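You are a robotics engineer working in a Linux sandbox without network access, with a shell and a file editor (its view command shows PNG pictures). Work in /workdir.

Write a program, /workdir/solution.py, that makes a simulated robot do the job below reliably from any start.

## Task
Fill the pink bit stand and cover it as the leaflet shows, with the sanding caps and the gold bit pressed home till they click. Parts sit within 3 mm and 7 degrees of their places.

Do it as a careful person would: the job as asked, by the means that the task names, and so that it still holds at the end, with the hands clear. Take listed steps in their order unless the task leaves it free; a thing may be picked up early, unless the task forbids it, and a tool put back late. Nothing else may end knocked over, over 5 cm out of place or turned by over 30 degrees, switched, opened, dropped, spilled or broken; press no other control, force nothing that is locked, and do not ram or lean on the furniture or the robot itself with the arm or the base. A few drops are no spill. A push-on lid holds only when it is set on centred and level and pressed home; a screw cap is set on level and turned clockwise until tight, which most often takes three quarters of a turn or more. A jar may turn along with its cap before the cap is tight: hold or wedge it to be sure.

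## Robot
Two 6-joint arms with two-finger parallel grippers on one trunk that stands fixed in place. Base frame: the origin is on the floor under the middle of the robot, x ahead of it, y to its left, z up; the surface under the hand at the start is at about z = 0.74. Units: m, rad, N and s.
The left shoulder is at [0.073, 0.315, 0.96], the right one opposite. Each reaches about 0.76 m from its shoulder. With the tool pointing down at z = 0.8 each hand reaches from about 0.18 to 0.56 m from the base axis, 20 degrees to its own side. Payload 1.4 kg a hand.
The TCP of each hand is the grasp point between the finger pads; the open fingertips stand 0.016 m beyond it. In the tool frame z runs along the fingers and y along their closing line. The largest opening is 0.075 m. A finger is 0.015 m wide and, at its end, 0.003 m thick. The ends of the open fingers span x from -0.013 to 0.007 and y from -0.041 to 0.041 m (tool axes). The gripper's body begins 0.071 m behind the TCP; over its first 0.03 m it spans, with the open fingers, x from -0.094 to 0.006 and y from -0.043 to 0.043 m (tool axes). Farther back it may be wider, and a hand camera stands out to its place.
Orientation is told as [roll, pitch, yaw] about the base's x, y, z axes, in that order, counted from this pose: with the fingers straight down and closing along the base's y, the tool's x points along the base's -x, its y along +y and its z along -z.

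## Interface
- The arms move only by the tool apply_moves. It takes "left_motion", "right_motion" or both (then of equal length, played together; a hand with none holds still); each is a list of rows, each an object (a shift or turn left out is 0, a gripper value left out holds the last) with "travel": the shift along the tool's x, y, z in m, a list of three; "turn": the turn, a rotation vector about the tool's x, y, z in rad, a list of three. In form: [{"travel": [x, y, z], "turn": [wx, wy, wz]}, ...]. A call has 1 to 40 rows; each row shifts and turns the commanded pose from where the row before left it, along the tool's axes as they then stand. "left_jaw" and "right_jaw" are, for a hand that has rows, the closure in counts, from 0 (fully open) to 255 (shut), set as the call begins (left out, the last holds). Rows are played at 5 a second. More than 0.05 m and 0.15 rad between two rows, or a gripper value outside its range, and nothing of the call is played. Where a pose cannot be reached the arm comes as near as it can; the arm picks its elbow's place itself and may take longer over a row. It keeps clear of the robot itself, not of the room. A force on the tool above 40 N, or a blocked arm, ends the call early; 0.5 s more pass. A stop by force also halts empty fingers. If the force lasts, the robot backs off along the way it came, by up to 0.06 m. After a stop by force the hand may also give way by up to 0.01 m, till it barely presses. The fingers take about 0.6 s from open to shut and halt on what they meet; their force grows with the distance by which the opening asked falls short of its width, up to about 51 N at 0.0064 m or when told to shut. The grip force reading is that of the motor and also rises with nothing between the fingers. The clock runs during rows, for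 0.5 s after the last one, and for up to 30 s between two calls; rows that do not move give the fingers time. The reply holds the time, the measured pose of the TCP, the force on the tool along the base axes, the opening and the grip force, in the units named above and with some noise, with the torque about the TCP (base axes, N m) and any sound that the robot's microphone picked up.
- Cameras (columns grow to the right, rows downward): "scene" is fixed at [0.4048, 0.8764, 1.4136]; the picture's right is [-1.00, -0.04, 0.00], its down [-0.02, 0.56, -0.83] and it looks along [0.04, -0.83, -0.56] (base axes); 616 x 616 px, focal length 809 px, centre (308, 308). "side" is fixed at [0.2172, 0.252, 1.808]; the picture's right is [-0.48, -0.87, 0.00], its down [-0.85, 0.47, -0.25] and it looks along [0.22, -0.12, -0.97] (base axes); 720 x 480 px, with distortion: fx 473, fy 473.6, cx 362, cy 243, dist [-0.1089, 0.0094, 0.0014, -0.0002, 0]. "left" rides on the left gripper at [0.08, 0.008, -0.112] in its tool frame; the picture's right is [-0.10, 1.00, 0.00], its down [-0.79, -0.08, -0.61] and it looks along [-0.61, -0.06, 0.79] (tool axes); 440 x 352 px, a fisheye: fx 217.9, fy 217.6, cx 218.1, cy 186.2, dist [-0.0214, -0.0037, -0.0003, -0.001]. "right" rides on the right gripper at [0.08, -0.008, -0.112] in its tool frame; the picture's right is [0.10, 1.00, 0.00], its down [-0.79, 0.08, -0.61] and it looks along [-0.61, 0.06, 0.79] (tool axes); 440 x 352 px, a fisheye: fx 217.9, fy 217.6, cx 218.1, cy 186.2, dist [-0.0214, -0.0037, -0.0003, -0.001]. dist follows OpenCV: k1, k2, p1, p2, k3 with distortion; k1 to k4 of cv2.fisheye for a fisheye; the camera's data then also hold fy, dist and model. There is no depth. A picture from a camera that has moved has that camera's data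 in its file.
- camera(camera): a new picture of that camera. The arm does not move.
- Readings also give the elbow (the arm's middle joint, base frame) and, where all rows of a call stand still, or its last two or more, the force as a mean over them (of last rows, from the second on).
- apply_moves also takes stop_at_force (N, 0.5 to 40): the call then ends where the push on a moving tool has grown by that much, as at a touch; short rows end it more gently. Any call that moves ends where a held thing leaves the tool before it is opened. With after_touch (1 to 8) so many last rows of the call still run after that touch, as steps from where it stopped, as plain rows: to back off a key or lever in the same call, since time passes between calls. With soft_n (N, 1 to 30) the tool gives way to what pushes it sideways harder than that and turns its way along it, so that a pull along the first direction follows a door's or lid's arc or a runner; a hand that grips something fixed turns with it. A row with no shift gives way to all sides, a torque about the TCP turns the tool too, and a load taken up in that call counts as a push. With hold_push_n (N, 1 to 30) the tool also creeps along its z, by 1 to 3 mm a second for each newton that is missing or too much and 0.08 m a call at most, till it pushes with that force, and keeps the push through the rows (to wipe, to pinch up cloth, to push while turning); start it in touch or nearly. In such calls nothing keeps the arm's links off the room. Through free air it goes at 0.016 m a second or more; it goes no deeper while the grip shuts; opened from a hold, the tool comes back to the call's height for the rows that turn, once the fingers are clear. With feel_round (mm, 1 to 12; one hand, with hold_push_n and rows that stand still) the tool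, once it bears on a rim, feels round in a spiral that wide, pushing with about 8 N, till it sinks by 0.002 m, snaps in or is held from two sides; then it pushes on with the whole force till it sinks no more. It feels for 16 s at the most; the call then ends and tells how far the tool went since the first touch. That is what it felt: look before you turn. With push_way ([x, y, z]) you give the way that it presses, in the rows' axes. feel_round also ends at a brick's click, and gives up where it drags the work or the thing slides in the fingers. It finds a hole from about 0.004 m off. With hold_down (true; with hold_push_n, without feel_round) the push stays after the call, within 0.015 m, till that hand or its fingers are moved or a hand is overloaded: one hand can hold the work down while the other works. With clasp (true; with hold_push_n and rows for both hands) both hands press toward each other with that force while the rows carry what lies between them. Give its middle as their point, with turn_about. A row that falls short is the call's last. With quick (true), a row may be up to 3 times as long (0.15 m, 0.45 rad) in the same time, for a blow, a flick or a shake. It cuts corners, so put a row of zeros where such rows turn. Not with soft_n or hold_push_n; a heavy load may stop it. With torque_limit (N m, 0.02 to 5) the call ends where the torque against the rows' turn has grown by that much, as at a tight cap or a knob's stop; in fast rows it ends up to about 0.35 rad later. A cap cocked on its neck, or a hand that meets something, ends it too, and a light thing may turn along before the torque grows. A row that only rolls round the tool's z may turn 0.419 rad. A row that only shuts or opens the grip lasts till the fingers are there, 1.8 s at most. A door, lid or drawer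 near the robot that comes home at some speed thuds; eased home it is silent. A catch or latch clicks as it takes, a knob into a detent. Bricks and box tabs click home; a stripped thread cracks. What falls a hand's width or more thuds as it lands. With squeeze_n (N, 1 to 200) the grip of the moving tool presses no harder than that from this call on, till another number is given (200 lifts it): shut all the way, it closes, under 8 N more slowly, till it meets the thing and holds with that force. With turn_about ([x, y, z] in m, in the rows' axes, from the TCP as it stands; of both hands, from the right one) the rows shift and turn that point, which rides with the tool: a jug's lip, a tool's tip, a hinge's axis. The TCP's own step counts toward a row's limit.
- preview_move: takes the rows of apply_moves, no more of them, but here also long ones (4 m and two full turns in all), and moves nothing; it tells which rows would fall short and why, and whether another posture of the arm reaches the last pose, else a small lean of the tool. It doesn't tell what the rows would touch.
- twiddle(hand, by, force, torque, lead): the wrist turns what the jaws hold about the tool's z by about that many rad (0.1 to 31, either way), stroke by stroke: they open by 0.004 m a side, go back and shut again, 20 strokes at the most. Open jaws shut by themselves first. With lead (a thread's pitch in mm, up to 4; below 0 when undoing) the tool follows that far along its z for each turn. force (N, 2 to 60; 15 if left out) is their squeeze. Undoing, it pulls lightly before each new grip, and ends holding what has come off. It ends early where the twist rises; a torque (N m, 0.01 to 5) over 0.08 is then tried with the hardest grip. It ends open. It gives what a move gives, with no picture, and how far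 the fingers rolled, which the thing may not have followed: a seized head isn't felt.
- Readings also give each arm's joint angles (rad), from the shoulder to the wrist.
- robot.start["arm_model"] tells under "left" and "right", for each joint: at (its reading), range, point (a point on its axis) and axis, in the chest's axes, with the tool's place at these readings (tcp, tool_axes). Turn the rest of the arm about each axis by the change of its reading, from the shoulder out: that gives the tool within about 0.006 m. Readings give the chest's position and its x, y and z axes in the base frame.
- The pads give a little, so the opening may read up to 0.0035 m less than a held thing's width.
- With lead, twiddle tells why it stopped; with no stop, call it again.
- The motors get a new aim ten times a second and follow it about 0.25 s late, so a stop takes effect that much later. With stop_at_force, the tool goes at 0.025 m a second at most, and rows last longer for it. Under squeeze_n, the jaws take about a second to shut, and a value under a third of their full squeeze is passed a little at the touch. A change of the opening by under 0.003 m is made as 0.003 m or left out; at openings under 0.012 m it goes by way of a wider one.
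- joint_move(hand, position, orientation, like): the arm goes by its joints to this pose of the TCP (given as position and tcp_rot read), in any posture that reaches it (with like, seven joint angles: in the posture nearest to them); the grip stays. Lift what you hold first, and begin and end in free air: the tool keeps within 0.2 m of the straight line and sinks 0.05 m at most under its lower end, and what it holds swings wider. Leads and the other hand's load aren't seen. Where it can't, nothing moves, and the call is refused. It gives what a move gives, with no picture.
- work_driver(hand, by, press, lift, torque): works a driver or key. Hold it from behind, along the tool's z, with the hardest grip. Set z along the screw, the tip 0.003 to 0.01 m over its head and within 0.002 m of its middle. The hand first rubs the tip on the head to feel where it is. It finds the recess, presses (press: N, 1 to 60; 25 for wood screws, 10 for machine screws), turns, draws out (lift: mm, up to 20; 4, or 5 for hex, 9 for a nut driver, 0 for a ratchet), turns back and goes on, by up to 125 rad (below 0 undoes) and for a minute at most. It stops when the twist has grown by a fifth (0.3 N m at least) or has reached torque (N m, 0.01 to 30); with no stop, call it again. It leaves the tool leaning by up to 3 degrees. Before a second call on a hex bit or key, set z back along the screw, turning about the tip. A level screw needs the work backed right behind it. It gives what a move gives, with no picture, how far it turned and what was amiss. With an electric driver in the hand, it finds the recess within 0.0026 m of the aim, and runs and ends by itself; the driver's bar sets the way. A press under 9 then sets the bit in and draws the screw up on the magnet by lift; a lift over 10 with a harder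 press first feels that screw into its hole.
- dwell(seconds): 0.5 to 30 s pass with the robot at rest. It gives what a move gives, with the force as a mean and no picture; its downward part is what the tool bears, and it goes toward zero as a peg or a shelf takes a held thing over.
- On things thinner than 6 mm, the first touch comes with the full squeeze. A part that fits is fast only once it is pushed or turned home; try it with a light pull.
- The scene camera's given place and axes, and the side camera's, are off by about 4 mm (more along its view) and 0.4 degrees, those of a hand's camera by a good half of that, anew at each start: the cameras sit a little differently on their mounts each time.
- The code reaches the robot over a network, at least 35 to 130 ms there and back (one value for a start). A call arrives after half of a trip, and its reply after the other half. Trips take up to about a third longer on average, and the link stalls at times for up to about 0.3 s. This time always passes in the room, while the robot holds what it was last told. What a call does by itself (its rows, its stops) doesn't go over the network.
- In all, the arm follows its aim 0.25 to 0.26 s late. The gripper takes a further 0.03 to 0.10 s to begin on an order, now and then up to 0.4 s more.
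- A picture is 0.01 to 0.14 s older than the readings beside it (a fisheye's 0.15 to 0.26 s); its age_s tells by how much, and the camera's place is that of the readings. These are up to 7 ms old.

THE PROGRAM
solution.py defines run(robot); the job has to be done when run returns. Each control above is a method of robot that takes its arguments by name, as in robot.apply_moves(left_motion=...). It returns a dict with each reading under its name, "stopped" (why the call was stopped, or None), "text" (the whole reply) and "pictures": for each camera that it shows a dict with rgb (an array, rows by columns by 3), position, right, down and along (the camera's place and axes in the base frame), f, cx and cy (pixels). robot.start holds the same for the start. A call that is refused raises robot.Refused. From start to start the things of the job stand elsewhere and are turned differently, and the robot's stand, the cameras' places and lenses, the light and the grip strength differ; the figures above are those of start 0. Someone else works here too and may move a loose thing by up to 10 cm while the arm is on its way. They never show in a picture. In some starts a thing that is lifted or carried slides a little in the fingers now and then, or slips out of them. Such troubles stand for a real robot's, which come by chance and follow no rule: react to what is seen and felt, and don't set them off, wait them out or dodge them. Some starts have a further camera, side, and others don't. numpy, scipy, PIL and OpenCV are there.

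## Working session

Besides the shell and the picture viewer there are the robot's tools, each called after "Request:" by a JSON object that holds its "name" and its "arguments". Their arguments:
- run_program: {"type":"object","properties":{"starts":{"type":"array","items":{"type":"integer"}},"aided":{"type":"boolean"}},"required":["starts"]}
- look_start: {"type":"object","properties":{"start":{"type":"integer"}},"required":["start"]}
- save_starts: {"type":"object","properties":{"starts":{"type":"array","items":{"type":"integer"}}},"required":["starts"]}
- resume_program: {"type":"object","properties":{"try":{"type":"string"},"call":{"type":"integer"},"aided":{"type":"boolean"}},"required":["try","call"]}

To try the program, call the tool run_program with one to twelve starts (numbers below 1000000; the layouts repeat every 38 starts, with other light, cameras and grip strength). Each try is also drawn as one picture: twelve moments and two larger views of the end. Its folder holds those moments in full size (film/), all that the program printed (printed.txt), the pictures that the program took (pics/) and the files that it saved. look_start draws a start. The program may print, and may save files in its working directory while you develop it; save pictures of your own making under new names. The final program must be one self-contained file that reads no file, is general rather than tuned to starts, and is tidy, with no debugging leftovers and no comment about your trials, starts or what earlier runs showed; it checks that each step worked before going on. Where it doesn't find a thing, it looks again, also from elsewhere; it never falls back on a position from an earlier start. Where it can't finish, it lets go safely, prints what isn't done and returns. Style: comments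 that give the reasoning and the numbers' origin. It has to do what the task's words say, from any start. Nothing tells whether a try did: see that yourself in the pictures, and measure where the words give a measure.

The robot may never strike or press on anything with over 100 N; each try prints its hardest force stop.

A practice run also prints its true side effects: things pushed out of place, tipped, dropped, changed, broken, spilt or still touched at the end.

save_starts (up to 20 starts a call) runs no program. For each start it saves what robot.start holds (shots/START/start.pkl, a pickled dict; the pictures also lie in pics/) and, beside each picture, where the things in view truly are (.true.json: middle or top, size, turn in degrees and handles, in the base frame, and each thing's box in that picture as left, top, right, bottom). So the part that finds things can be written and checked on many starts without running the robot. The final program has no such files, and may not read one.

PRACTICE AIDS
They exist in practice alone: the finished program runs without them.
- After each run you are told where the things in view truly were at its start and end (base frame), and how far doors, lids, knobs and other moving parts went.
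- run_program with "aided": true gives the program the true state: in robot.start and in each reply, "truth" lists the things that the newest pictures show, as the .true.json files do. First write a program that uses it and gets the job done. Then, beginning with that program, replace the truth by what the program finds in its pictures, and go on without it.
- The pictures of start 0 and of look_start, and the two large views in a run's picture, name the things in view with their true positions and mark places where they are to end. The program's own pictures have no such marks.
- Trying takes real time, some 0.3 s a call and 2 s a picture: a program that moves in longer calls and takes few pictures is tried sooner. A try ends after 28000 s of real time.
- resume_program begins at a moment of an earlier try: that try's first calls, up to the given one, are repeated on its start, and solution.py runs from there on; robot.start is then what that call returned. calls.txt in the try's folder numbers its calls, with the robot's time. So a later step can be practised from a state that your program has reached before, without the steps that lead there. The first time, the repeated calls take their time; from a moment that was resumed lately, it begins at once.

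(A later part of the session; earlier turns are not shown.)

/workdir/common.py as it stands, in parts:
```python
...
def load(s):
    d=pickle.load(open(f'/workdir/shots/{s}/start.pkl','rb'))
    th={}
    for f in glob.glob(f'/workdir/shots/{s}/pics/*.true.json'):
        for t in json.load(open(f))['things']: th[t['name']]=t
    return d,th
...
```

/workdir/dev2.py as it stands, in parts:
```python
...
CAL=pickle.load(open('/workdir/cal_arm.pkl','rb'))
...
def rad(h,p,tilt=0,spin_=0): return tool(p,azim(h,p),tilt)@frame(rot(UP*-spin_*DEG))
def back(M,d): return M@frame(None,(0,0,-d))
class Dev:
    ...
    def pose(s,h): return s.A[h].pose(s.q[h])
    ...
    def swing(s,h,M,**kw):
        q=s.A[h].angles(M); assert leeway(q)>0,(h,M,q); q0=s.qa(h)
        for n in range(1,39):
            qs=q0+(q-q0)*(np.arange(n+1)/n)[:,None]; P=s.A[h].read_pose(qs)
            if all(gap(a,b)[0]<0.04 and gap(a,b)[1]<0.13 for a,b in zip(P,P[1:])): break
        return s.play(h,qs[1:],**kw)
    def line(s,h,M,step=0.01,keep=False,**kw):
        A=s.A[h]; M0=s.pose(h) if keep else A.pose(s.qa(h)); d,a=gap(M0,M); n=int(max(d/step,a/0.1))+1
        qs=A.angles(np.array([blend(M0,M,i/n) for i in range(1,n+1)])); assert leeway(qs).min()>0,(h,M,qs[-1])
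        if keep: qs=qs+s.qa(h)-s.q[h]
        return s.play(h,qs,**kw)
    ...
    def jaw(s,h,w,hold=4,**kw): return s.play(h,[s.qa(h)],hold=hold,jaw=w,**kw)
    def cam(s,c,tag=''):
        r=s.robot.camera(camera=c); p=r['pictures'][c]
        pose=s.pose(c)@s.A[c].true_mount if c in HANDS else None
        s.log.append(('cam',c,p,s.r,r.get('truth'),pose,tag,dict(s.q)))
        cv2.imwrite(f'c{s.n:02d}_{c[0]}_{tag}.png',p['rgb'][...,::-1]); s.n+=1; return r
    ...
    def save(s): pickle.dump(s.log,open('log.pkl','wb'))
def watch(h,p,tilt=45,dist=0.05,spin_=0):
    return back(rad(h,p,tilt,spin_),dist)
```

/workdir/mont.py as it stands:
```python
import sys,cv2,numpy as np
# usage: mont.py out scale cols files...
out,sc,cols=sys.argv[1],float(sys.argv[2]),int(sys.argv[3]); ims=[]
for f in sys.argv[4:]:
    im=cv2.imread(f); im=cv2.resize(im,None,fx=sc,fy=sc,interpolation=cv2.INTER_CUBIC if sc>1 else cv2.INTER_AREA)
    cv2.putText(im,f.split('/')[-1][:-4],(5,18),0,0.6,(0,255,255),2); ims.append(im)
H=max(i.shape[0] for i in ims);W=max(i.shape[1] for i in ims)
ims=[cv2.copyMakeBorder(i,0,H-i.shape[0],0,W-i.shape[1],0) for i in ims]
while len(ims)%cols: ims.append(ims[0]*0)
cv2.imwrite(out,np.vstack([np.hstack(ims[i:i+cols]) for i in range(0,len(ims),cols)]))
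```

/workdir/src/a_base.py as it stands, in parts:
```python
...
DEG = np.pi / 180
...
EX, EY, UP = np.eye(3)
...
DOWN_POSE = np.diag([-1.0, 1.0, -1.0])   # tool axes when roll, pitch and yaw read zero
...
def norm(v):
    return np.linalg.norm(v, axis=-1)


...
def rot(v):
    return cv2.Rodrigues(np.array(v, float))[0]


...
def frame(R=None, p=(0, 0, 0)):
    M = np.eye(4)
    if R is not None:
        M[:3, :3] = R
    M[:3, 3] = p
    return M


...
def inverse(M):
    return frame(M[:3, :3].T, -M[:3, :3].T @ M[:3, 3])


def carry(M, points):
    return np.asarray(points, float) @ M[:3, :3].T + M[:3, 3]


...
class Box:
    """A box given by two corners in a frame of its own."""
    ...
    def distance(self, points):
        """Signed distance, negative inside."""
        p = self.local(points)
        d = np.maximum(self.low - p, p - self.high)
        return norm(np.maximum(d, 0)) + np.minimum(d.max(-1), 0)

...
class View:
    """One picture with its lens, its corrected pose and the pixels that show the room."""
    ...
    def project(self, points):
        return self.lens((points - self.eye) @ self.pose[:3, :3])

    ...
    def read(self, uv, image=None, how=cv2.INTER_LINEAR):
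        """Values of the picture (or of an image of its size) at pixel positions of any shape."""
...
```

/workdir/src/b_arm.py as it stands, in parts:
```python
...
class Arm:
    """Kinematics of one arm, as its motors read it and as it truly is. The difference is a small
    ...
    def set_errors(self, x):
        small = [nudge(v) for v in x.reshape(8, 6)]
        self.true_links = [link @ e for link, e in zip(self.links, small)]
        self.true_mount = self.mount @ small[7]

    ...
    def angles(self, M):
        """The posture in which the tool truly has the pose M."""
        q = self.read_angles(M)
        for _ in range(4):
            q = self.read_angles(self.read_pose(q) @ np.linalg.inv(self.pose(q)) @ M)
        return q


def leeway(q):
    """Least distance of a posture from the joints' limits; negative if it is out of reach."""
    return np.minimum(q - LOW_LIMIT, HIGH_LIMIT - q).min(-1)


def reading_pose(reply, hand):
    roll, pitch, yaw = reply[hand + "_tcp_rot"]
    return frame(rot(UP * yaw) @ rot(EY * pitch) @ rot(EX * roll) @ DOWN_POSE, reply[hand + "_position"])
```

Request:
{"name": "run_program", "arguments": {"starts": [0]}}

```text
start 0: the program ran to its end; ended at 82 s after 63 calls; force stops 0; side effects: none; picture: runs/009_start0/film.png
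truly, at the start (base frame, m): bit stand middle [0.443, 0.093, 0.765], turned -1.0 degrees; orange polisher middle [0.497, 0.296, 0.767], turned -113.0 degrees; blue polisher middle [0.522, 0.288, 0.769], turned -90.0 degrees; green polisher middle [0.561, 0.182, 0.746], turned 166.0 degrees; yellow polisher middle [0.427, 0.305, 0.747], turned -155.0 degrees; pink polisher middle [0.573, 0.3, 0.746], turned 165.0 degrees; white polisher middle [0.563, 0.233, 0.746], turned -2.0 degrees; small mandrel middle [0.522, 0.224, 0.765], turned -90.0 degrees; medium mandrel middle [0.383, 0.268, 0.746], turned -136.0 degrees; large mandrel middle [0.561, 0.27, 0.75], turned 101.0 degrees; purple brush bit middle [0.522, 0.256, 0.767], turned -90.0 degrees; red felt bit middle [0.458, 0.224, 0.766], turned -90.0 degrees; drill handpiece middle [0.576, -0.154, 0.799], turned -90.0 degrees; clear dust cover middle [0.517, -0.259, 0.783], turned -169.0 degrees; small sanding cap middle [0.422, 0.19, 0.751], turned 180.0 degrees; medium sanding cap middle [0.422, 0.28, 0.755], turned -90.0 degrees
truly, at the end (base frame, m): bit stand middle [0.443, 0.093, 0.765], turned -1.0 degrees; orange polisher middle [0.497, 0.296, 0.767], turned -113.0 degrees; blue polisher middle [0.522, 0.288, 0.769], turned -90.0 degrees; green polisher middle [0.561, 0.182, 0.746], turned 166.0 degrees; yellow polisher middle [0.427, 0.305, 0.747], turned -155.0 degrees; pink polisher middle [0.573, 0.3, 0.746], turned 165.0 degrees; white polisher middle [0.563, 0.233, 0.746], turned -2.0 degrees; small mandrel middle [0.522, 0.224, 0.765], turned -90.0 degrees; medium mandrel middle [0.383, 0.268, 0.746], turned -136.0 degrees; large mandrel middle [0.561, 0.27, 0.75], turned 101.0 degrees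; purple brush bit middle [0.522, 0.256, 0.767], turned -90.0 degrees; red felt bit middle [0.458, 0.224, 0.766], turned -90.0 degrees; drill handpiece middle [0.576, -0.154, 0.799], turned -90.0 degrees; clear dust cover middle [0.517, -0.259, 0.783], turned -169.0 degrees; small sanding cap middle [0.422, 0.19, 0.751], turned 180.0 degrees; medium sanding cap middle [0.422, 0.28, 0.755], turned -90.0 degrees
```

```bash
cd /workdir && cat runs/009_start0/o.txt
```

```text
swing 6.2 [-1.2 -1.   1.1] [-3. -7.  6. -2.  0. -2.] [4.3, 0.2, -0.9]
dwell 7.2 [-1.4 -1.2  0.8] [-4. -5.  5. -0.  0. -3.] [0.7, -0.2, 0.4]
dwell 8.3 [-1.4 -1.2  0.8] [-4. -5.  5. -0.  0. -3.] [0.4, -0.7, 1.0]
dwell 9.3 [-1.4 -1.1  0.8] [-3. -6.  5. -0.  0. -3.] [0.8, 0.3, 1.2]
zero 10.1 [-1.5 -1.1  0.8] [-3. -6.  6. -0.  0. -3.] [0.2, -0.4, 0.8]
zero 10.9 [-1.5 -1.1  0.8] [-3. -6.  6. -0.  0. -3.] [0.3, -0.6, -0.6]
zero 11.6 [-1.5 -1.1  0.7] [-3. -6.  6. -1.  0. -3.] [0.3, -0.2, 0.6]
zero 12.4 [-1.5 -1.1  0.7] [-3. -6.  6. -1.  0. -3.] [0.2, 0.3, 0.1]
zero6 14.2 [-1.5 -1.1  0.7] [-3. -6.  6. -1.  0. -3.] [0.7, 0.3, 0.1]
zero6 15.9 [-1.5 -1.1  0.7] [-3. -6.  6. -1.  0. -3.] [-0.2, -0.7, 1.5]
line hold0 16.7 [-1.4 -1.3 -0.7] [-3. -3.  8. -6. -1. -3.] [0.0, 0.5, -1.5]
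dwell 17.8 [-1.4 -1.3 -0.7] [-3. -3.  8. -6. -1. -3.] [0.1, 0.0, -1.0]
dwell 18.8 [-1.3 -1.3 -0.6] [-3. -3.  8. -5. -1. -3.] [0.1, -0.5, -1.5]
zero 19.6 [-1.3 -1.3 -0.6] [-3. -3.  8. -5. -1. -3.] [1.0, -0.3, -1.3]
line hold1 20.5 [ 0.  -1.8  1. ] [-4. -4.  3. -5.  0. -3.] [-3.3, 1.7, -0.5]
dwell 21.6 [ 0.  -1.8  1. ] [-4. -4.  3. -5.  0. -3.] [-3.1, 1.6, -0.6]
dwell 22.6 [ 0.1 -1.8  1. ] [-4. -4.  3. -5.  0. -3.] [-2.7, 1.6, 0.6]
zero 23.4 [ 0.1 -1.8  1. ] [-4. -4.  3. -5.  0. -3.] [-3.1, 1.1, 0.3]
line hold2 25.0 [-0.3 -1.2  1.1] [-4. -5.  4. -3.  4. -6.] [-4.1, 1.9, -0.9]
dwell 26.0 [-0.3 -1.2  1.1] [-4. -5.  4. -3.  4. -6.] [-3.2, 0.1, 0.5]
dwell 27.1 [-0.4 -1.4  0.6] [-4. -3.  3. -2.  4. -7.] [-2.8, -0.1, -0.2]
zero 27.8 [-0.3 -1.3  0.6] [-4. -3.  2. -2.  4. -7.] [-4.2, 0.3, -0.5]
line hold3 29.6 [-0.2 -0.2 -0.7] [-0.  2. -1.  1. -1.  1.] [3.9, -0.3, -0.3]
dwell 30.6 [-0.3 -0.2 -0.7] [-0.  2. -0.  0. -1.  0.] [3.7, -0.1, -0.2]
dwell 31.7 [-0.3 -0.2 -0.7] [-0.  2. -0.  0. -1.  0.] [3.8, 0.4, -0.6]
zero 32.5 [-0.3 -0.2 -0.7] [-0.  2. -0.  0. -1.  0.] [3.1, -0.1, 0.3]
small 33.2 [-0.6 -0.7  0.1] [-2.  0. -1.  3. -1. -1.] [7.0, -0.7, -1.2]
small 34.0 [-0.7 -0.5 -0.3] [-1.  0.  0.  1. -1. -0.] [4.7, 0.1, -0.2]
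small 34.8 [-0.9 -1.2 -0. ] [-3. -0.  0.  2. -1. -2.] [2.8, -0.4, -1.4]
small 35.5 [-0.8 -1.2  0.6] [-3. -3.  3. -0. -1. -2.] [-1.7, 0.9, -0.7]
small 36.3 [-0.  -0.8  0.8] [-2. -3.  1. -2. -1. -2.] [-2.8, 0.9, 1.0]
small 37.1 [-0.6 -0.9 -0.1] [-2. -2.  3. -2. -1. -1.] [3.3, -1.1, 0.0]
small 37.9 [-0.2 -0.7 -0.7] [-1.  4. -3.  2. -1. -1.] [2.8, 0.1, 0.8]
small 38.6 [-0.7 -0.9 -1. ] [-2.  2.  0.  1. -1. -1.] [3.4, -0.7, 0.1]
small 39.4 [-0.5 -0.5 -1. ] [-1.  1.  3. -3. -1. -0.] [1.1, 1.0, -2.3]
small 40.3 [ 0.1 -0.8 -0.4] [-1. -2.  6. -8. -1. -0.] [-3.0, 0.2, -0.7]
small 41.0 [-0.5 -1.  -0.3] [-2. -4.  9. -9. -0. -2.] [-3.6, 1.9, -0.4]
small 41.8 [-0.4 -1.3 -0.9] [-3.  0.  3. -5.  1. -6.] [6.3, -1.2, -1.2]
slow5 43.4 [ 0.3 -1.8  0.2] [-4. -2.  2. -5.  3. -8.] [-5.9, 1.3, -0.6]
slow5 45.1 [ 0.7 -0.5 -0.1] [-1.  1. -0. -3.  2. -4.] [3.2, -0.9, -0.4]
slow5 46.9 [ 0.6 -1.1  0.7] [-2.  1. -5.  3.  2. -5.] [5.4, -1.4, -0.6]
slow5 48.5 [-1.5 -0.3  1.1] [-2. -7.  6.  0.  1. -1.] [-3.6, 1.4, -0.8]
slow5 50.2 [-0.6 -0.7 -0.3] [-2. -2.  4. -3. -1. -1.] [-0.6, 0.0, -1.5]
slow5 52.0 [-0.8 -0.8 -0.2] [-2. -0.  1.  1. -0. -3.] [4.0, -1.1, -0.6]
slow5 53.6 [-0.5 -0.5  1.4] [-1. -5.  2. -0.  1. -5.] [-2.3, 0.4, -0.5]
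slow5 55.4 [-0.9 -0.1  0.3] [-1. -2.  2.  1.  1. -4.] [4.4, -1.2, -0.1]
slow5 56.9 [-0.4 -0.3  0.8] [-1. -5.  5. -4.  0. -2.] [-1.5, 0.2, -0.7]
slow5 58.7 [-0.2 -0.4  0.6] [-1. -3.  3. -3. -1.  0.] [3.9, -1.2, 0.1]
slow5 60.5 [-0.4 -1.2  0.7] [-3. -2. -0.  1.  2. -7.] [1.2, -0.5, 0.7]
slow5 62.0 [-1.6 -0.6  0.3] [-3. -4.  4.  2.  2. -4.] [3.0, -1.3, 0.5]
hold5 63.8 [-1.9 -0.2  0.1] [-2. -5.  6.  1.  2. -4.] [2.8, -1.2, -0.1]
hold5 65.3 [-0.5 -0.9  1.4] [-3. -7.  4. -3.  2. -4.] [-3.0, 0.4, -0.2]
hold5 67.1 [-1.5  0.2  0.4] [-1. -6.  7. -1.  3. -5.] [2.9, -1.7, -0.3]
hold5 68.9 [-1.   0.4 -0.1] [-0. -4.  7. -3.  2. -2.] [3.2, -0.8, 0.0]
hold5 70.4 [-1.   0.8  1.6] [ 1. -7.  3.  3.  2. -1.] [0.1, -0.8, 1.7]
hold5 72.2 [-0.6  0.4  0.4] [ 0. -4.  3. -0.  2. -1.] [3.6, -0.7, 0.2]
hold5 73.8 [-0.4  0.3 -0.3] [ 0. -4.  6. -6.  1.  1.] [-0.4, -0.9, -0.8]
hold5 75.5 [-0.4 -0.7  0.5] [-2. -4.  4. -3. -1. -1.] [3.0, 0.7, -0.8]
hold5 77.3 [-1.2  0.1  0.8] [-0. -4.  3.  3. -1.  1.] [2.7, 0.0, 0.2]
hold5 78.9 [-0.3 -0.6  0.8] [-1. -6.  5. -4. -0. -0.] [-2.8, 1.4, -1.2]
hold5 80.4 [-0.2 -0.5  1.1] [-1. -6.  4. -3. -0. -0.] [-3.0, 1.2, -1.2]
hold5 82.2 [-0.5 -1.2  1.2] [-3. -6.  4. -3.  1. -5.] [-0.4, 0.0, -1.0]
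```

```bash
cd /workdir && cat > solution.py <<'EOF'
import sys; sys.path.insert(0,'/workdir')
from dev2 import *
def run(robot):
    D=Dev(robot); h='left'
    try:
        W=np.array([0.42,-0.02,0.93])
        D.swing('right',watch('right',W,50,0.075),jaw=0.075)
        D.jaw(h,0.02,hold=0)
        for tilt,sp in ((15,-100),(15,-75),(15,-45),(15,-15),(15,15),(15,45),(15,75),(15,105),(45,-90),(45,0),(45,90),(70,0),(70,90),(70,-90)):
            D.swing(h,rad(h,W+[0,0.015,0],tilt,sp)); D.cam('right',f'{tilt}_{sp}'); D.cam('scene',f'{tilt}_{sp}')
        D.swing('right',rad('right',[0.25,-0.35,0.95]))
        D.swing(h,rad(h,[0.3,0.3,0.85],0))
        for w in (0.075,0.04,0.02,0.0): D.jaw(h,w); D.cam(h,f'own{w}')
    finally: D.save()
EOF
```

```text
(no output)
```

Request:
{"name": "run_program", "arguments": {"starts": [0], "aided": true}}

```text
start 0: the program ran to its end; ended at 60 s after 54 calls; force stops 0; side effects: none; picture: runs/010_start0/film.png
truly, at the start (base frame, m): bit stand middle [0.443, 0.093, 0.765], turned -1.0 degrees; orange polisher middle [0.497, 0.296, 0.767], turned -113.0 degrees; blue polisher middle [0.522, 0.288, 0.769], turned -90.0 degrees; green polisher middle [0.561, 0.182, 0.746], turned 166.0 degrees; yellow polisher middle [0.427, 0.305, 0.747], turned -155.0 degrees; pink polisher middle [0.573, 0.3, 0.746], turned 165.0 degrees; white polisher middle [0.563, 0.233, 0.746], turned -2.0 degrees; small mandrel middle [0.522, 0.224, 0.765], turned -90.0 degrees; medium mandrel middle [0.383, 0.268, 0.746], turned -136.0 degrees; large mandrel middle [0.561, 0.27, 0.75], turned 101.0 degrees; purple brush bit middle [0.522, 0.256, 0.767], turned -90.0 degrees; red felt bit middle [0.458, 0.224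, 0.766], turned -90.0 degrees; drill handpiece middle [0.576, -0.154, 0.799], turned -90.0 degrees; clear dust cover middle [0.517, -0.259, 0.783], turned -169.0 degrees; small sanding cap middle [0.422, 0.19, 0.751], turned 180.0 degrees; medium sanding cap middle [0.422, 0.28, 0.755], turned -90.0 degrees
truly, at the end (base frame, m): bit stand middle [0.443, 0.093, 0.765], turned -1.0 degrees; orange polisher middle [0.497, 0.296, 0.767], turned -113.0 degrees; blue polisher middle [0.522, 0.288, 0.769], turned -90.0 degrees; green polisher middle [0.561, 0.182, 0.746], turned 166.0 degrees; yellow polisher middle [0.427, 0.305, 0.747], turned -155.0 degrees; pink polisher middle [0.573, 0.3, 0.746], turned 165.0 degrees; white polisher middle [0.563, 0.233, 0.746], turned -2.0 degrees; small mandrel middle [0.522, 0.224, 0.765], turned -90.0 degrees; medium mandrel middle [0.383, 0.268, 0.746], turned -136.0 degrees; large mandrel middle [0.561, 0.27, 0.75], turned 101.0 degrees; purple brush bit middle [0.522, 0.256, 0.767], turned -90.0 degrees; red felt bit middle [0.458, 0.224, 0.766], turned -90.0 degrees; drill handpiece middle [0.576, -0.154, 0.799], turned -90.0 degrees; clear dust cover middle [0.517, -0.259, 0.783], turned -169.0 degrees; small sanding cap middle [0.422, 0.19, 0.751], turned 180.0 degrees; medium sanding cap middle [0.422, 0.28, 0.755], turned -90.0 degrees
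   >> left hand out of reach, approached as far as the arm can: row 20 (row 20: the arm would meet the other arm; short by 0.016 m and 0.052 rad)
   >> left hand out of reach, approached as far as the arm can: row 2 (row 2: the arm would meet the other arm; short by 0.0 m and 0.105 rad)
   >> left hand out of reach, approached as far as the arm can: row 1 (row 1: the arm would meet the other arm; short by 0.001 m and 0.087 rad)
   >> left hand out of reach, approached as far as the arm can: row 1 (row 1: the arm would meet the other arm; short by 0.001 m and 0.105 rad)
   >> left hand out of reach, approached as far as the arm can: row 20 (row 20: joint 6 at its end (1 is at the shoulder); short by 0.001 m and 0.07 rad)
   >> left hand out of reach, approached as far as the arm can: row 21 (row 21: joint 4 at its end (1 is at the shoulder); short by 0.016 m and 0.122 rad)
```

```bash
cd /workdir/runs/010_start0 && python3 ../../mont.py ../../view/a.png 1 4 c*_r_*.png c29_l*.png c30_l*.png
```

```text
(no output)
```

View /workdir/view/a.png

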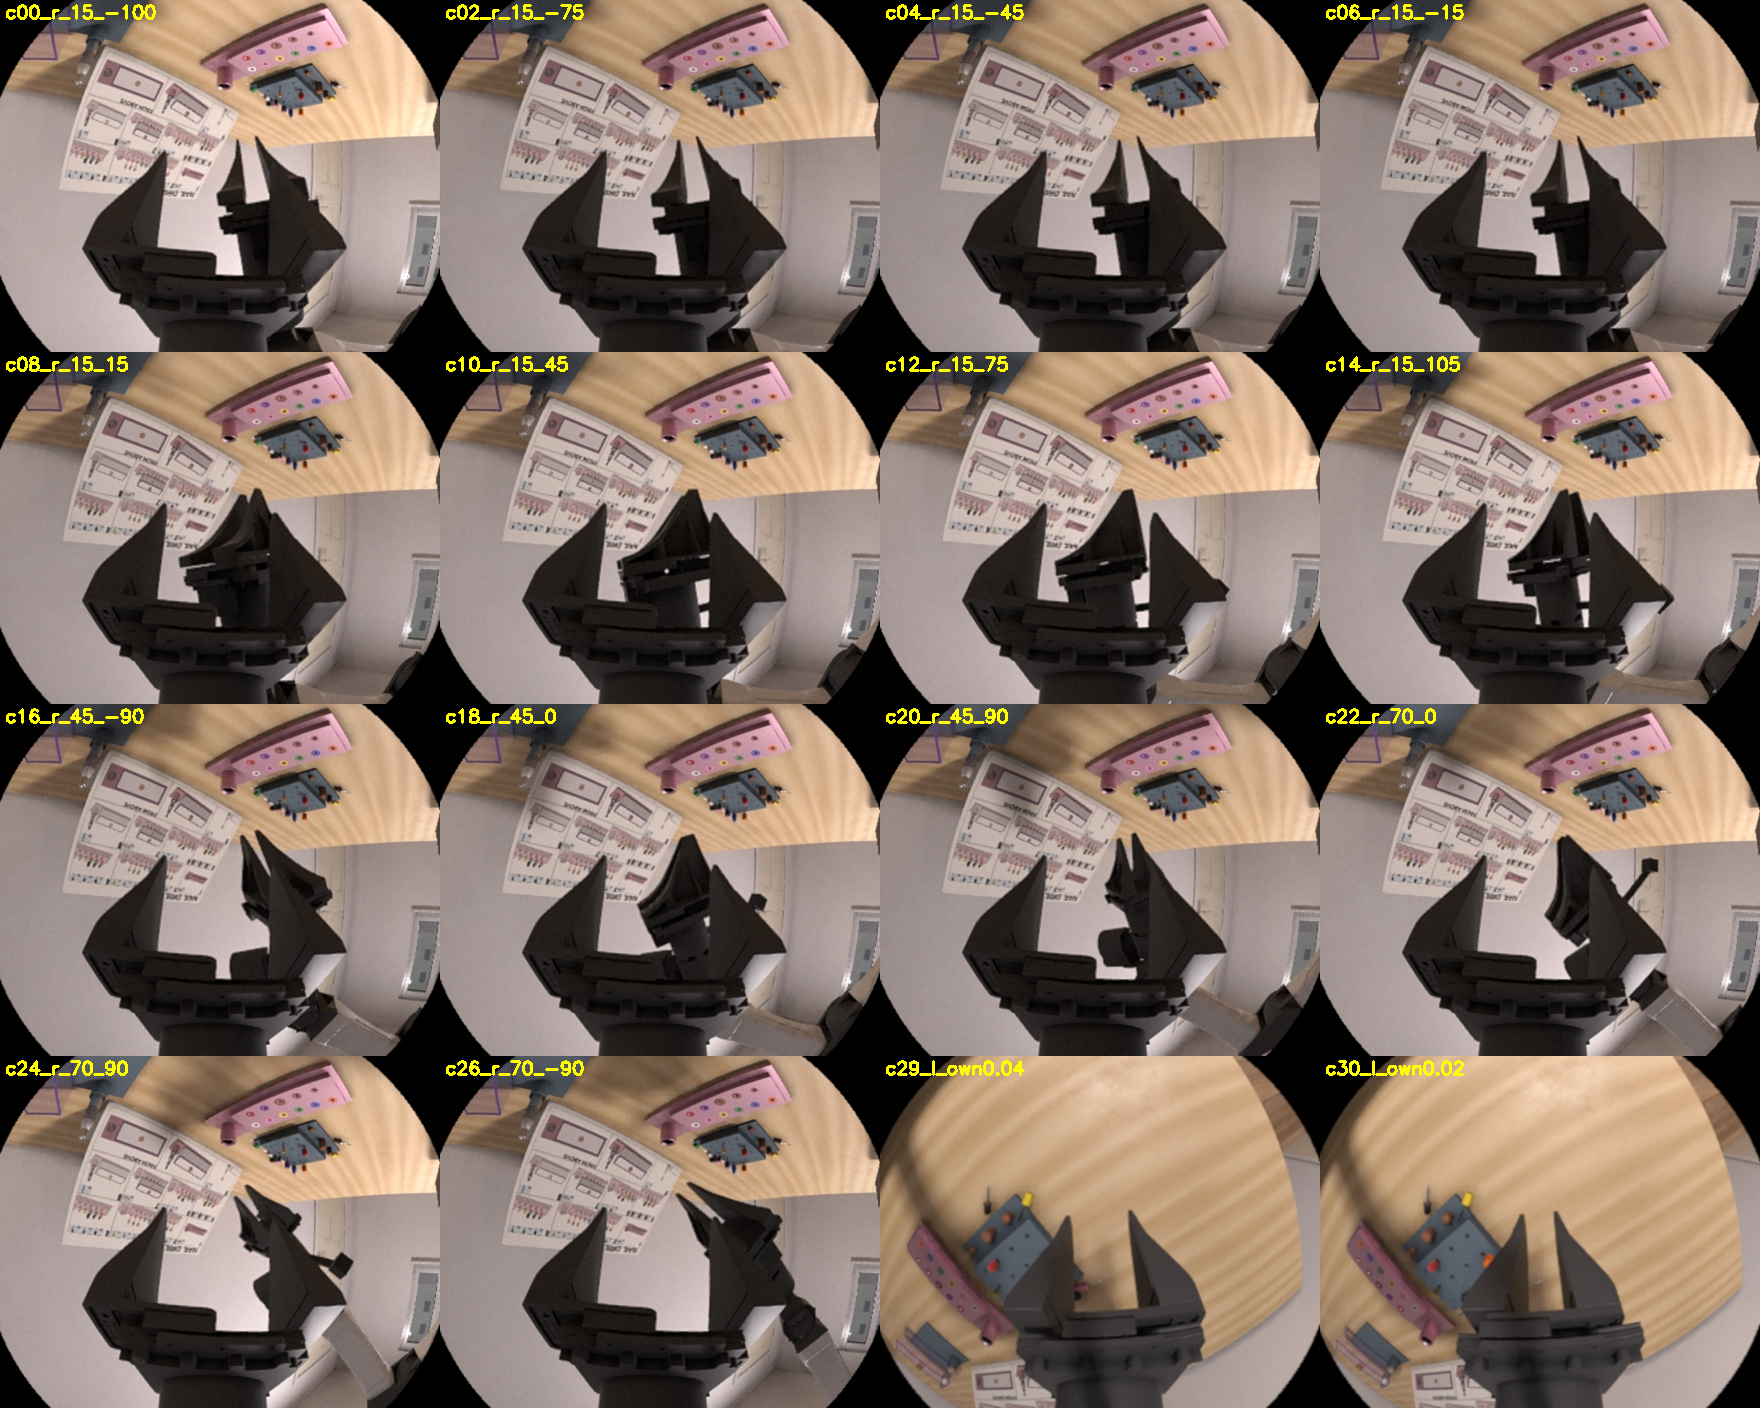

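```bash
cd /workdir && cat > fing.py <<'EOF'
from dev2 import *
L=[e for e in pickle.load(open('runs/010_start0/log.pkl','rb')) if e[0]=='cam']
A=Arm('left'); A.set_errors(CAL['left']['0'])
def ortho(e,plane,val,a0,a1,res=0.25e-3):
    v=View(e[1],e[2]); v.pose=e[5] if e[5] is not None else v.told
    M=A.pose(e[7]['left']); a=np.arange(a0,a1,res); z=np.arange(-0.14,0.03,res)
    P=np.zeros((len(z),len(a),3)); P[...,2]=z[:,None]; P[...,1-plane]=a[None]; P[...,plane]=val
    im=v.read(v.project(carry(M,P)),how=cv2.INTER_CUBIC); im=(255*np.clip(im/255,0,1)**0.55).astype(np.uint8)[...,::-1].copy()
    for k in range(-14,15):
        c=(0,0,255) if k==0 else (0,200,0); x=int((k*.01-a0)/res); y=int((k*.01+.14)/res)
        im[::4,x:x+1]=c if 0<=x<im.shape[1] else im[::4,x:x+1]
        if 0<=y<im.shape[0]: im[y,::4]=c
    print(e[6],carry(inverse(M),v.eye)*1e3,e[3]['left_opening'])
    return im
r1=np.hstack([ortho(L[10],1,0.012,-.11,.11),ortho(L[18],1,.012,-.11,.11)])
r2=np.hstack([ortho(L[30],0,0.007,-.06,.06),ortho(L[20],0,0.0,-.06,.06),ortho(L[0],0,0.0,-.06,.06),ortho(L[31],0,0.007,-.04,.04)])
w=min(r1.shape[1],r2.shape[1]); cv2.imwrite('view/a.png',np.vstack([r1[:,:w],r2[:,:w]]))
EOF
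python3 fing.py
```

```text
15_45 [-117.66 -227.39  -60.56] 0.0196
45_0 [ -99.16 -277.28   21.88] 0.0196
own0.02 [  80.58    7.03 -114.71] 0.0199
45_90 [277.35 -99.61  23.75] 0.0196
15_-100 [-254.55   12.35  -64.36] 0.0196
own0.0 [  80.58    7.03 -114.71] 0.0
```

View /workdir/view/a.png

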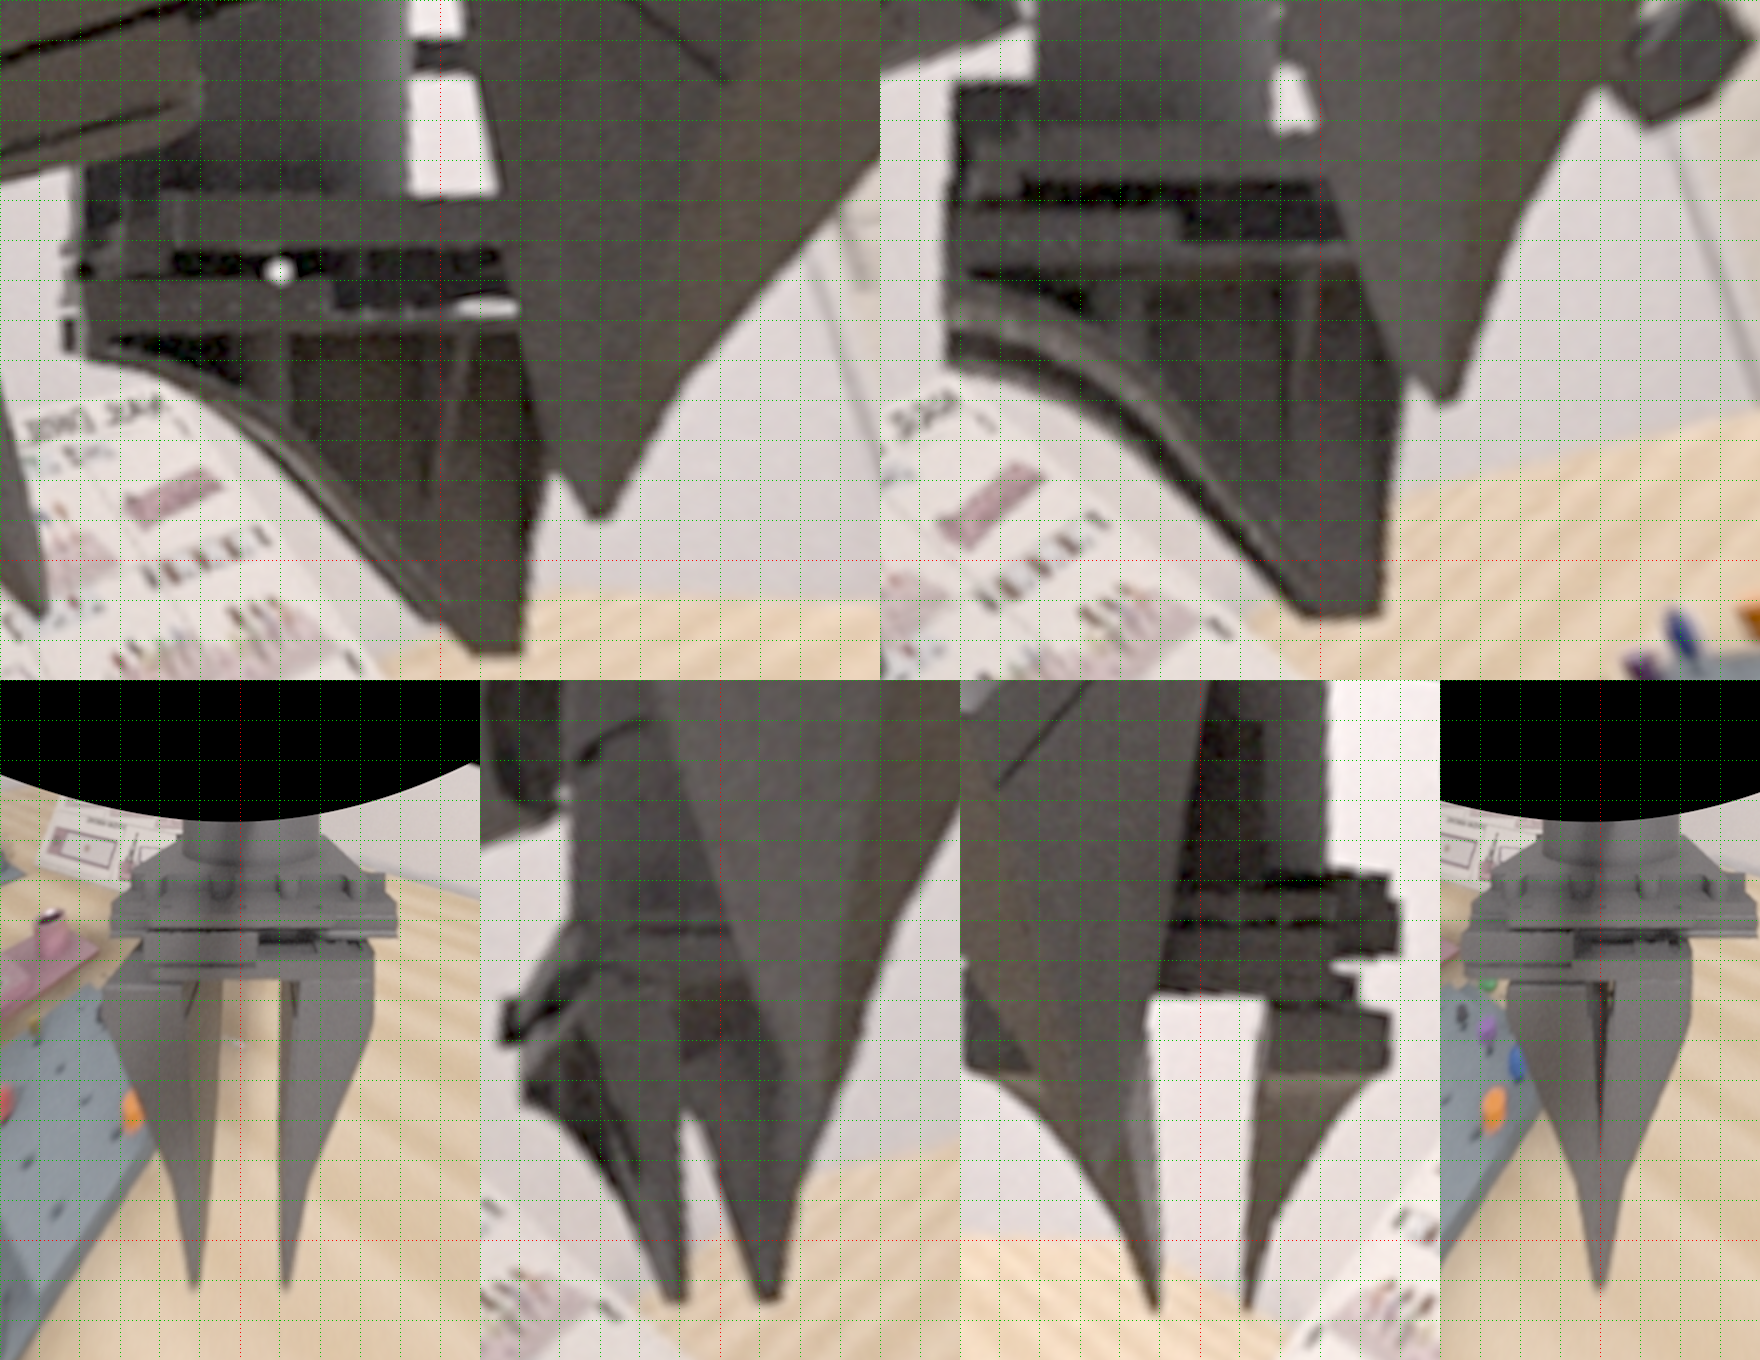

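```bash
cd /workdir && cat >> src/b_arm.py <<'EOF'


# ---------------------------------------------------------------- the shape of a hand
# From the robot's data and from pictures that one hand took of the other. A finger is a wedge:
# straight on the camera's side, flaring on the other, and thicker toward its root.

TIP, FINGER_EDGE, WIDE_OPEN = 0.016, 0.007, 0.075
FINGER_Z = np.array([-0.071, -0.052, -0.046, -0.033, -0.012, TIP])
FINGER_FLARE = np.array([-0.094, -0.094, -0.072, -0.052, -0.031, -0.004])
FINGER_THICK = np.array([0.030, 0.029, 0.025, 0.017, 0.007, 0.0025])
HAND_BOXES = [Box((-0.094, -0.050, -0.100), (0.007, 0.050, -0.062)),      # body
              Box((-0.076, -0.032, -0.200), (-0.012, 0.032, -0.100)),     # motor and roll joint
              Box((-0.012, -0.010, -0.130), (0.070, 0.010, -0.112)),      # camera's boom
              Box((0.070, -0.020, -0.137), (0.102, 0.020, -0.103))]       # camera


def finger_distance(p, opening):
    """Signed distance of points (tool frame) from the nearer finger."""
    x, y, z = p[..., 0], np.abs(p[..., 1]) - opening / 2, p[..., 2]
    # The factors are the cosines of the two slanted faces.
    flare = 0.7 * (np.interp(z, FINGER_Z, FINGER_FLARE) - x)
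    outer = 0.95 * (y - np.interp(z, FINGER_Z, FINGER_THICK))
    d = np.stack([np.maximum(x - FINGER_EDGE, flare), np.maximum(-y, outer), np.maximum(z - TIP, FINGER_Z[0] - z)], -1)
    return norm(np.maximum(d, 0)) + np.minimum(d.max(-1), 0)


def hand_distance(p, opening):
    return np.min([finger_distance(p, opening)] + [box.distance(p) for box in HAND_BOXES], 0)


def hand_points(opening):
    """Points on the edges of a hand, dense at the fingertips."""
    points = []
    for z in (TIP, 0.012, 0.007, 0.001, -0.005, -0.012, -0.022, -0.033, -0.046, -0.052):
        flare, thick = np.interp(z, FINGER_Z, FINGER_FLARE), np.interp(z, FINGER_Z, FINGER_THICK)
        points += [(x, side * (opening / 2 + y), z) for x in np.linspace(flare, FINGER_EDGE, 4)
                   for y in (0, thick) for side in (-1, 1)]
    for box in HAND_BOXES:
        xs, ys, zs = np.linspace(box.low, box.high, 3).T
        points += [(x, y, z) for x in xs for y in ys for z in zs]
    return np.array(points)
EOF
cat > ho1.py <<'EOF'
from dev2 import *
def grip(tilt,s,depth):
    """part frame (z = axis foot->top, origin foot) -> tool pose; station s lies at tool (0.001,0,depth)"""
    return frame(rot(EY*-tilt*DEG)@DOWN_POSE,(0,0,s))@frame(None,(-0.001,0,-depth))
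def clear(Tg,wg,Tr,wr):
    a=hand_distance(carry(inverse(Tg)@Tr,hand_points(wr)),wg).min(); b=hand_distance(carry(inverse(Tr)@Tg,hand_points(wg)),wr).min(); return min(a,b)
if __name__=='__main__':
  for name,sg,wg,dg,sr,wr,dr in(('bit',0.012,0.0024,0.012,0.036,0.022,0.005),('cap',0.0,0.010,0.011,0.014,0.02,0.011)):
    for tg in (90,120,-90,-120):
      for al in (0,20,40):
        print(name,tg,al,np.array([clear(grip(tg,sg,dg),wg,frame(rot(UP*psi*DEG))@grip(al,sr,dr),wr) for psi in range(0,181,15)])*1e3//1)
EOF
python3 ho1.py
```

```text
bit 90 0 [  5.   3.   0.  -3.  -3.  -2.  -3.  -2.  -5. -12. -13. -15. -15.]
bit 90 20 [ 2. -1. -1. -2. -3. -2. -3. -3. -2. -3. -2.  1.  4.]
bit 90 40 [-29. -17. -11.  -6. -14.  -3.  -3.  -3.  -3.  -3.  -3.   1.   4.]
bit 120 0 [8. 5. 3. 2. 2. 2. 2. 2. 2. 3. 4. 5. 8.]
bit 120 20 [8. 6. 5. 3. 1. 1. 1. 1. 3. 4. 5. 6. 8.]
bit 120 40 [8. 8. 7. 6. 4. 2. 1. 1. 1. 2. 4. 6. 8.]
bit -90 0 [8. 7. 7. 6. 6. 6. 6. 6. 6. 6. 7. 7. 8.]
bit -90 20 [  8.   8.   7.   6.   5.   5.   5.   5.   5.   5.   6.  -6. -11.]
bit -90 40 [  8.   7.   6.   5.   5.   5.   5.   5.   6.   6.   7.  -5. -12.]
bit -120 0 [ 9.  9.  9.  9.  9. 10. 10. 10.  9.  9.  9.  9.  9.]
bit -120 20 [8. 8. 8. 8. 8. 9. 9. 9. 9. 8. 8. 8. 8.]
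bit -120 40 [8. 8. 8. 8. 9. 9. 9. 9. 8. 8. 8. 8. 8.]
cap 90 0 [  0.  -2.  -3.  -3.  -3.  -3.  -3.  -3.  -9. -11. -12. -17. -16.]
cap 90 20 [-1. -2. -4. -2. -2. -3. -3. -3. -3. -2. -3. -3.  0.]
cap 90 40 [-28. -17. -15.  -9. -13.  -3.  -3.  -3.  -3.  -3.  -3.  -2.   0.]
cap 120 0 [ 1. -1. -2. -1. -1. -1. -1. -1. -1. -1. -1. -1.  1.]
cap 120 20 [ 1.  0. -2. -2. -2. -1.  0. -3. -2. -1.  0.  1.  2.]
cap 120 40 [ 1.  0. -1. -2. -2. -1.  0. -2. -2. -2. -1.  1.  2.]
cap -90 0 [3. 3. 3. 3. 3. 3. 3. 2. 3. 3. 3. 3. 3.]
cap -90 20 [  2.   2.   2.   1.   1.   1.   1.   3.   2.   1.   1.  -8. -15.]
cap -90 40 [  1.   1.   0.   0.   0.   0.   2.   2.   0.   0.   0.  -2. -10.]
cap -120 0 [2. 2. 3. 3. 4. 5. 6. 5. 4. 3. 3. 2. 2.]
cap -120 20 [2. 2. 2. 2. 3. 4. 5. 6. 4. 3. 2. 2. 2.]
cap -120 40 [2. 1. 1. 2. 3. 4. 5. 5. 4. 3. 2. 1. 1.]
```

```bash
cd /workdir && cat >> ho1.py <<'EOF'
from scipy.spatial.transform import Rotation as Rot
def place(D,g,Tg,Tr,p=(0.36,0,0.88),n=6000):
    P=np.tile(frame(None,p),(n,1,1)); P[:,:3,:3]=Rot.random(n,random_state=1).as_matrix()
    G,R=P@Tg,P@Tr; qg=D.A[g].angles(G); qr=D.A[OTHER[g]].angles(R); pts=hand_points(0.02)
    low=np.minimum((G[:,2,:3]@pts.T).min(1)+G[:,2,3],(R[:,2,:3]@pts.T).min(1)+R[:,2,3])
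    sc=np.minimum(np.minimum(leeway(qg),leeway(qr)),0.5)-10*np.maximum(0.82-low,0)-0.1*(np.abs(qg[:,4])+np.abs(qr[:,4]))
    i=sc.argmax(); return P[i],sc[i],qg[i],qr[i]
EOF
cat > solution.py <<'EOF'
import sys; sys.path.insert(0,'/workdir')
from ho1 import *
def run(robot):
    D=Dev(robot); g='left'; h='right'
    try:
        for tg,al,psi,sg,sr in ((-90,20,90,.012,.036),(-90,20,-90,.012,.036),(-90,20,0,.012,.036),(120,20,180,.012,.036),(120,20,0,.012,.036),(-90,20,90,0,.014),(-120,20,90,0,.014),(-90,20,0,0,.014),(120,20,180,0,.014)):
            Tg=grip(tg,sg,0.012); Tr=frame(rot(UP*psi*DEG))@grip(al,sr,0.005 if sg else 0.011)
            P,sc,qg,qr=place(D,g,Tg,Tr); print(tg,al,psi,sg,'score',round(sc,2),'axis',P[:3,2])
            if sc<0: continue
            G,R=P@Tg,P@Tr
            D.swing(h,rad(h,[0.3,-0.25,0.95],20),jaw=0.022); D.swing(g,G,jaw=0.003 if sg else 0.01); D.swing(h,back(R,0.07))
            r=D.line(h,R,step=0.003); Tn=inverse(reading_pose(r,g))@reading_pose(r,h)
            print('   short',round(gap(D.pose(h),R)[0]*1e3,1),'true clear',round(clear(D.pose(g),r[g+'_opening'],D.pose(h),0.022)*1e3,1),'nominal',round(clear(np.eye(4),r[g+'_opening'],Tn,0.022)*1e3,1),r[h+'_contact_force'])
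            D.cam(h,'r'); D.cam(g,'l'); D.aim[h]=reading_pose(r,h); D.line(h,back(R,0.07))
    finally: D.save()
EOF
```

```text
(no output)
```

Request:
{"name": "run_program", "arguments": {"starts": [0], "aided": true}}

```text
start 0: the program ran to its end; ended at 164 s after 63 calls; force stops 0; side effects: none; picture: runs/011_start0/film.png
truly, at the start (base frame, m): bit stand middle [0.443, 0.093, 0.765], turned -1.0 degrees; orange polisher middle [0.497, 0.296, 0.767], turned -113.0 degrees; blue polisher middle [0.522, 0.288, 0.769], turned -90.0 degrees; green polisher middle [0.561, 0.182, 0.746], turned 166.0 degrees; yellow polisher middle [0.427, 0.305, 0.747], turned -155.0 degrees; pink polisher middle [0.573, 0.3, 0.746], turned 165.0 degrees; white polisher middle [0.563, 0.233, 0.746], turned -2.0 degrees; small mandrel middle [0.522, 0.224, 0.765], turned -90.0 degrees; medium mandrel middle [0.383, 0.268, 0.746], turned -136.0 degrees; large mandrel middle [0.561, 0.27, 0.75], turned 101.0 degrees; purple brush bit middle [0.522, 0.256, 0.767], turned -90.0 degrees; red felt bit middle [0.458, 0.224, 0.766], turned -90.0 degrees; drill handpiece middle [0.576, -0.154, 0.799], turned -90.0 degrees; clear dust cover middle [0.517, -0.259, 0.783], turned -169.0 degrees; small sanding cap middle [0.422, 0.19, 0.751], turned 180.0 degrees; medium sanding cap middle [0.422, 0.28, 0.755], turned -90.0 degrees
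truly, at the end (base frame, m): bit stand middle [0.443, 0.093, 0.765], turned -1.0 degrees; orange polisher middle [0.497, 0.296, 0.767], turned -113.0 degrees; blue polisher middle [0.522, 0.288, 0.769], turned -90.0 degrees; green polisher middle [0.561, 0.182, 0.746], turned 166.0 degrees; yellow polisher middle [0.427, 0.305, 0.747], turned -155.0 degrees; pink polisher middle [0.573, 0.3, 0.746], turned 165.0 degrees; white polisher middle [0.563, 0.233, 0.746], turned -2.0 degrees; small mandrel middle [0.522, 0.224, 0.765], turned -90.0 degrees; medium mandrel middle [0.383, 0.268, 0.746], turned -136.0 degrees; large mandrel middle [0.561, 0.27, 0.75], turned 101.0 degrees; purple brush bit middle [0.522, 0.256, 0.767], turned -90.0 degrees; red felt bit middle [0.458, 0.224, 0.766], turned -90.0 degrees; drill handpiece middle [0.576, -0.154, 0.799], turned -90.0 degrees; clear dust cover middle [0.517, -0.259, 0.783], turned -169.0 degrees; small sanding cap middle [0.422, 0.19, 0.751], turned 180.0 degrees; medium sanding cap middle [0.422, 0.28, 0.755], turned -90.0 degrees
-90 20 90 0.012 score 0.3 axis [-0.84 -0.22  0.49]
   short 1.1 true clear 6.4 nominal -1.6 [-1.8, -1.5, 1.4]
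-90 20 -90 0.012 score 0.42 axis [-0.36 -0.7   0.62]
   short 1.3 true clear 5.4 nominal 3.4 [-1.1, -1.6, -0.1]
-90 20 0 0.012 score 0.38 axis [-0.49 -0.56  0.67]
   short 1.9 true clear 7.1 nominal -2.1 [-1.4, -1.0, 1.2]
120 20 180 0.012 score 0.33 axis [-0.32 -0.69  0.65]
   short 1.9 true clear 7.7 nominal 0.2 [-1.4, -2.5, 0.2]
120 20 0 0.012 score 0.42 axis [ 0.37 -0.77  0.52]
   short 3.2 true clear 8.4 nominal 10.6 [-1.2, -0.2, 1.4]
-90 20 90 0 score 0.33 axis [-0.96  0.24  0.16]
   short 3.5 true clear 5.3 nominal -1.0 [-1.4, -1.2, 1.6]
-120 20 90 0 score 0.19 axis [-0.61 -0.7   0.38]
   short 0.6 true clear 5.8 nominal -1.7 [-1.1, -1.8, 1.4]
-90 20 0 0 score 0.4 axis [-0.49 -0.56  0.67]
   short 1.3 true clear 2.3 nominal -1.3 [-1.1, -1.6, 0.6]
120 20 180 0 score 0.3 axis [-0.09 -0.8   0.59]
   short 0.7 true clear 4.3 nominal 2.8 [-2.5, -1.6, 1.7]
```

```bash
cd /workdir/runs/011_start0 && python3 ../../mont.py ../../view/a.png 0.75 6 c*.png
```

```text
(no output)
```

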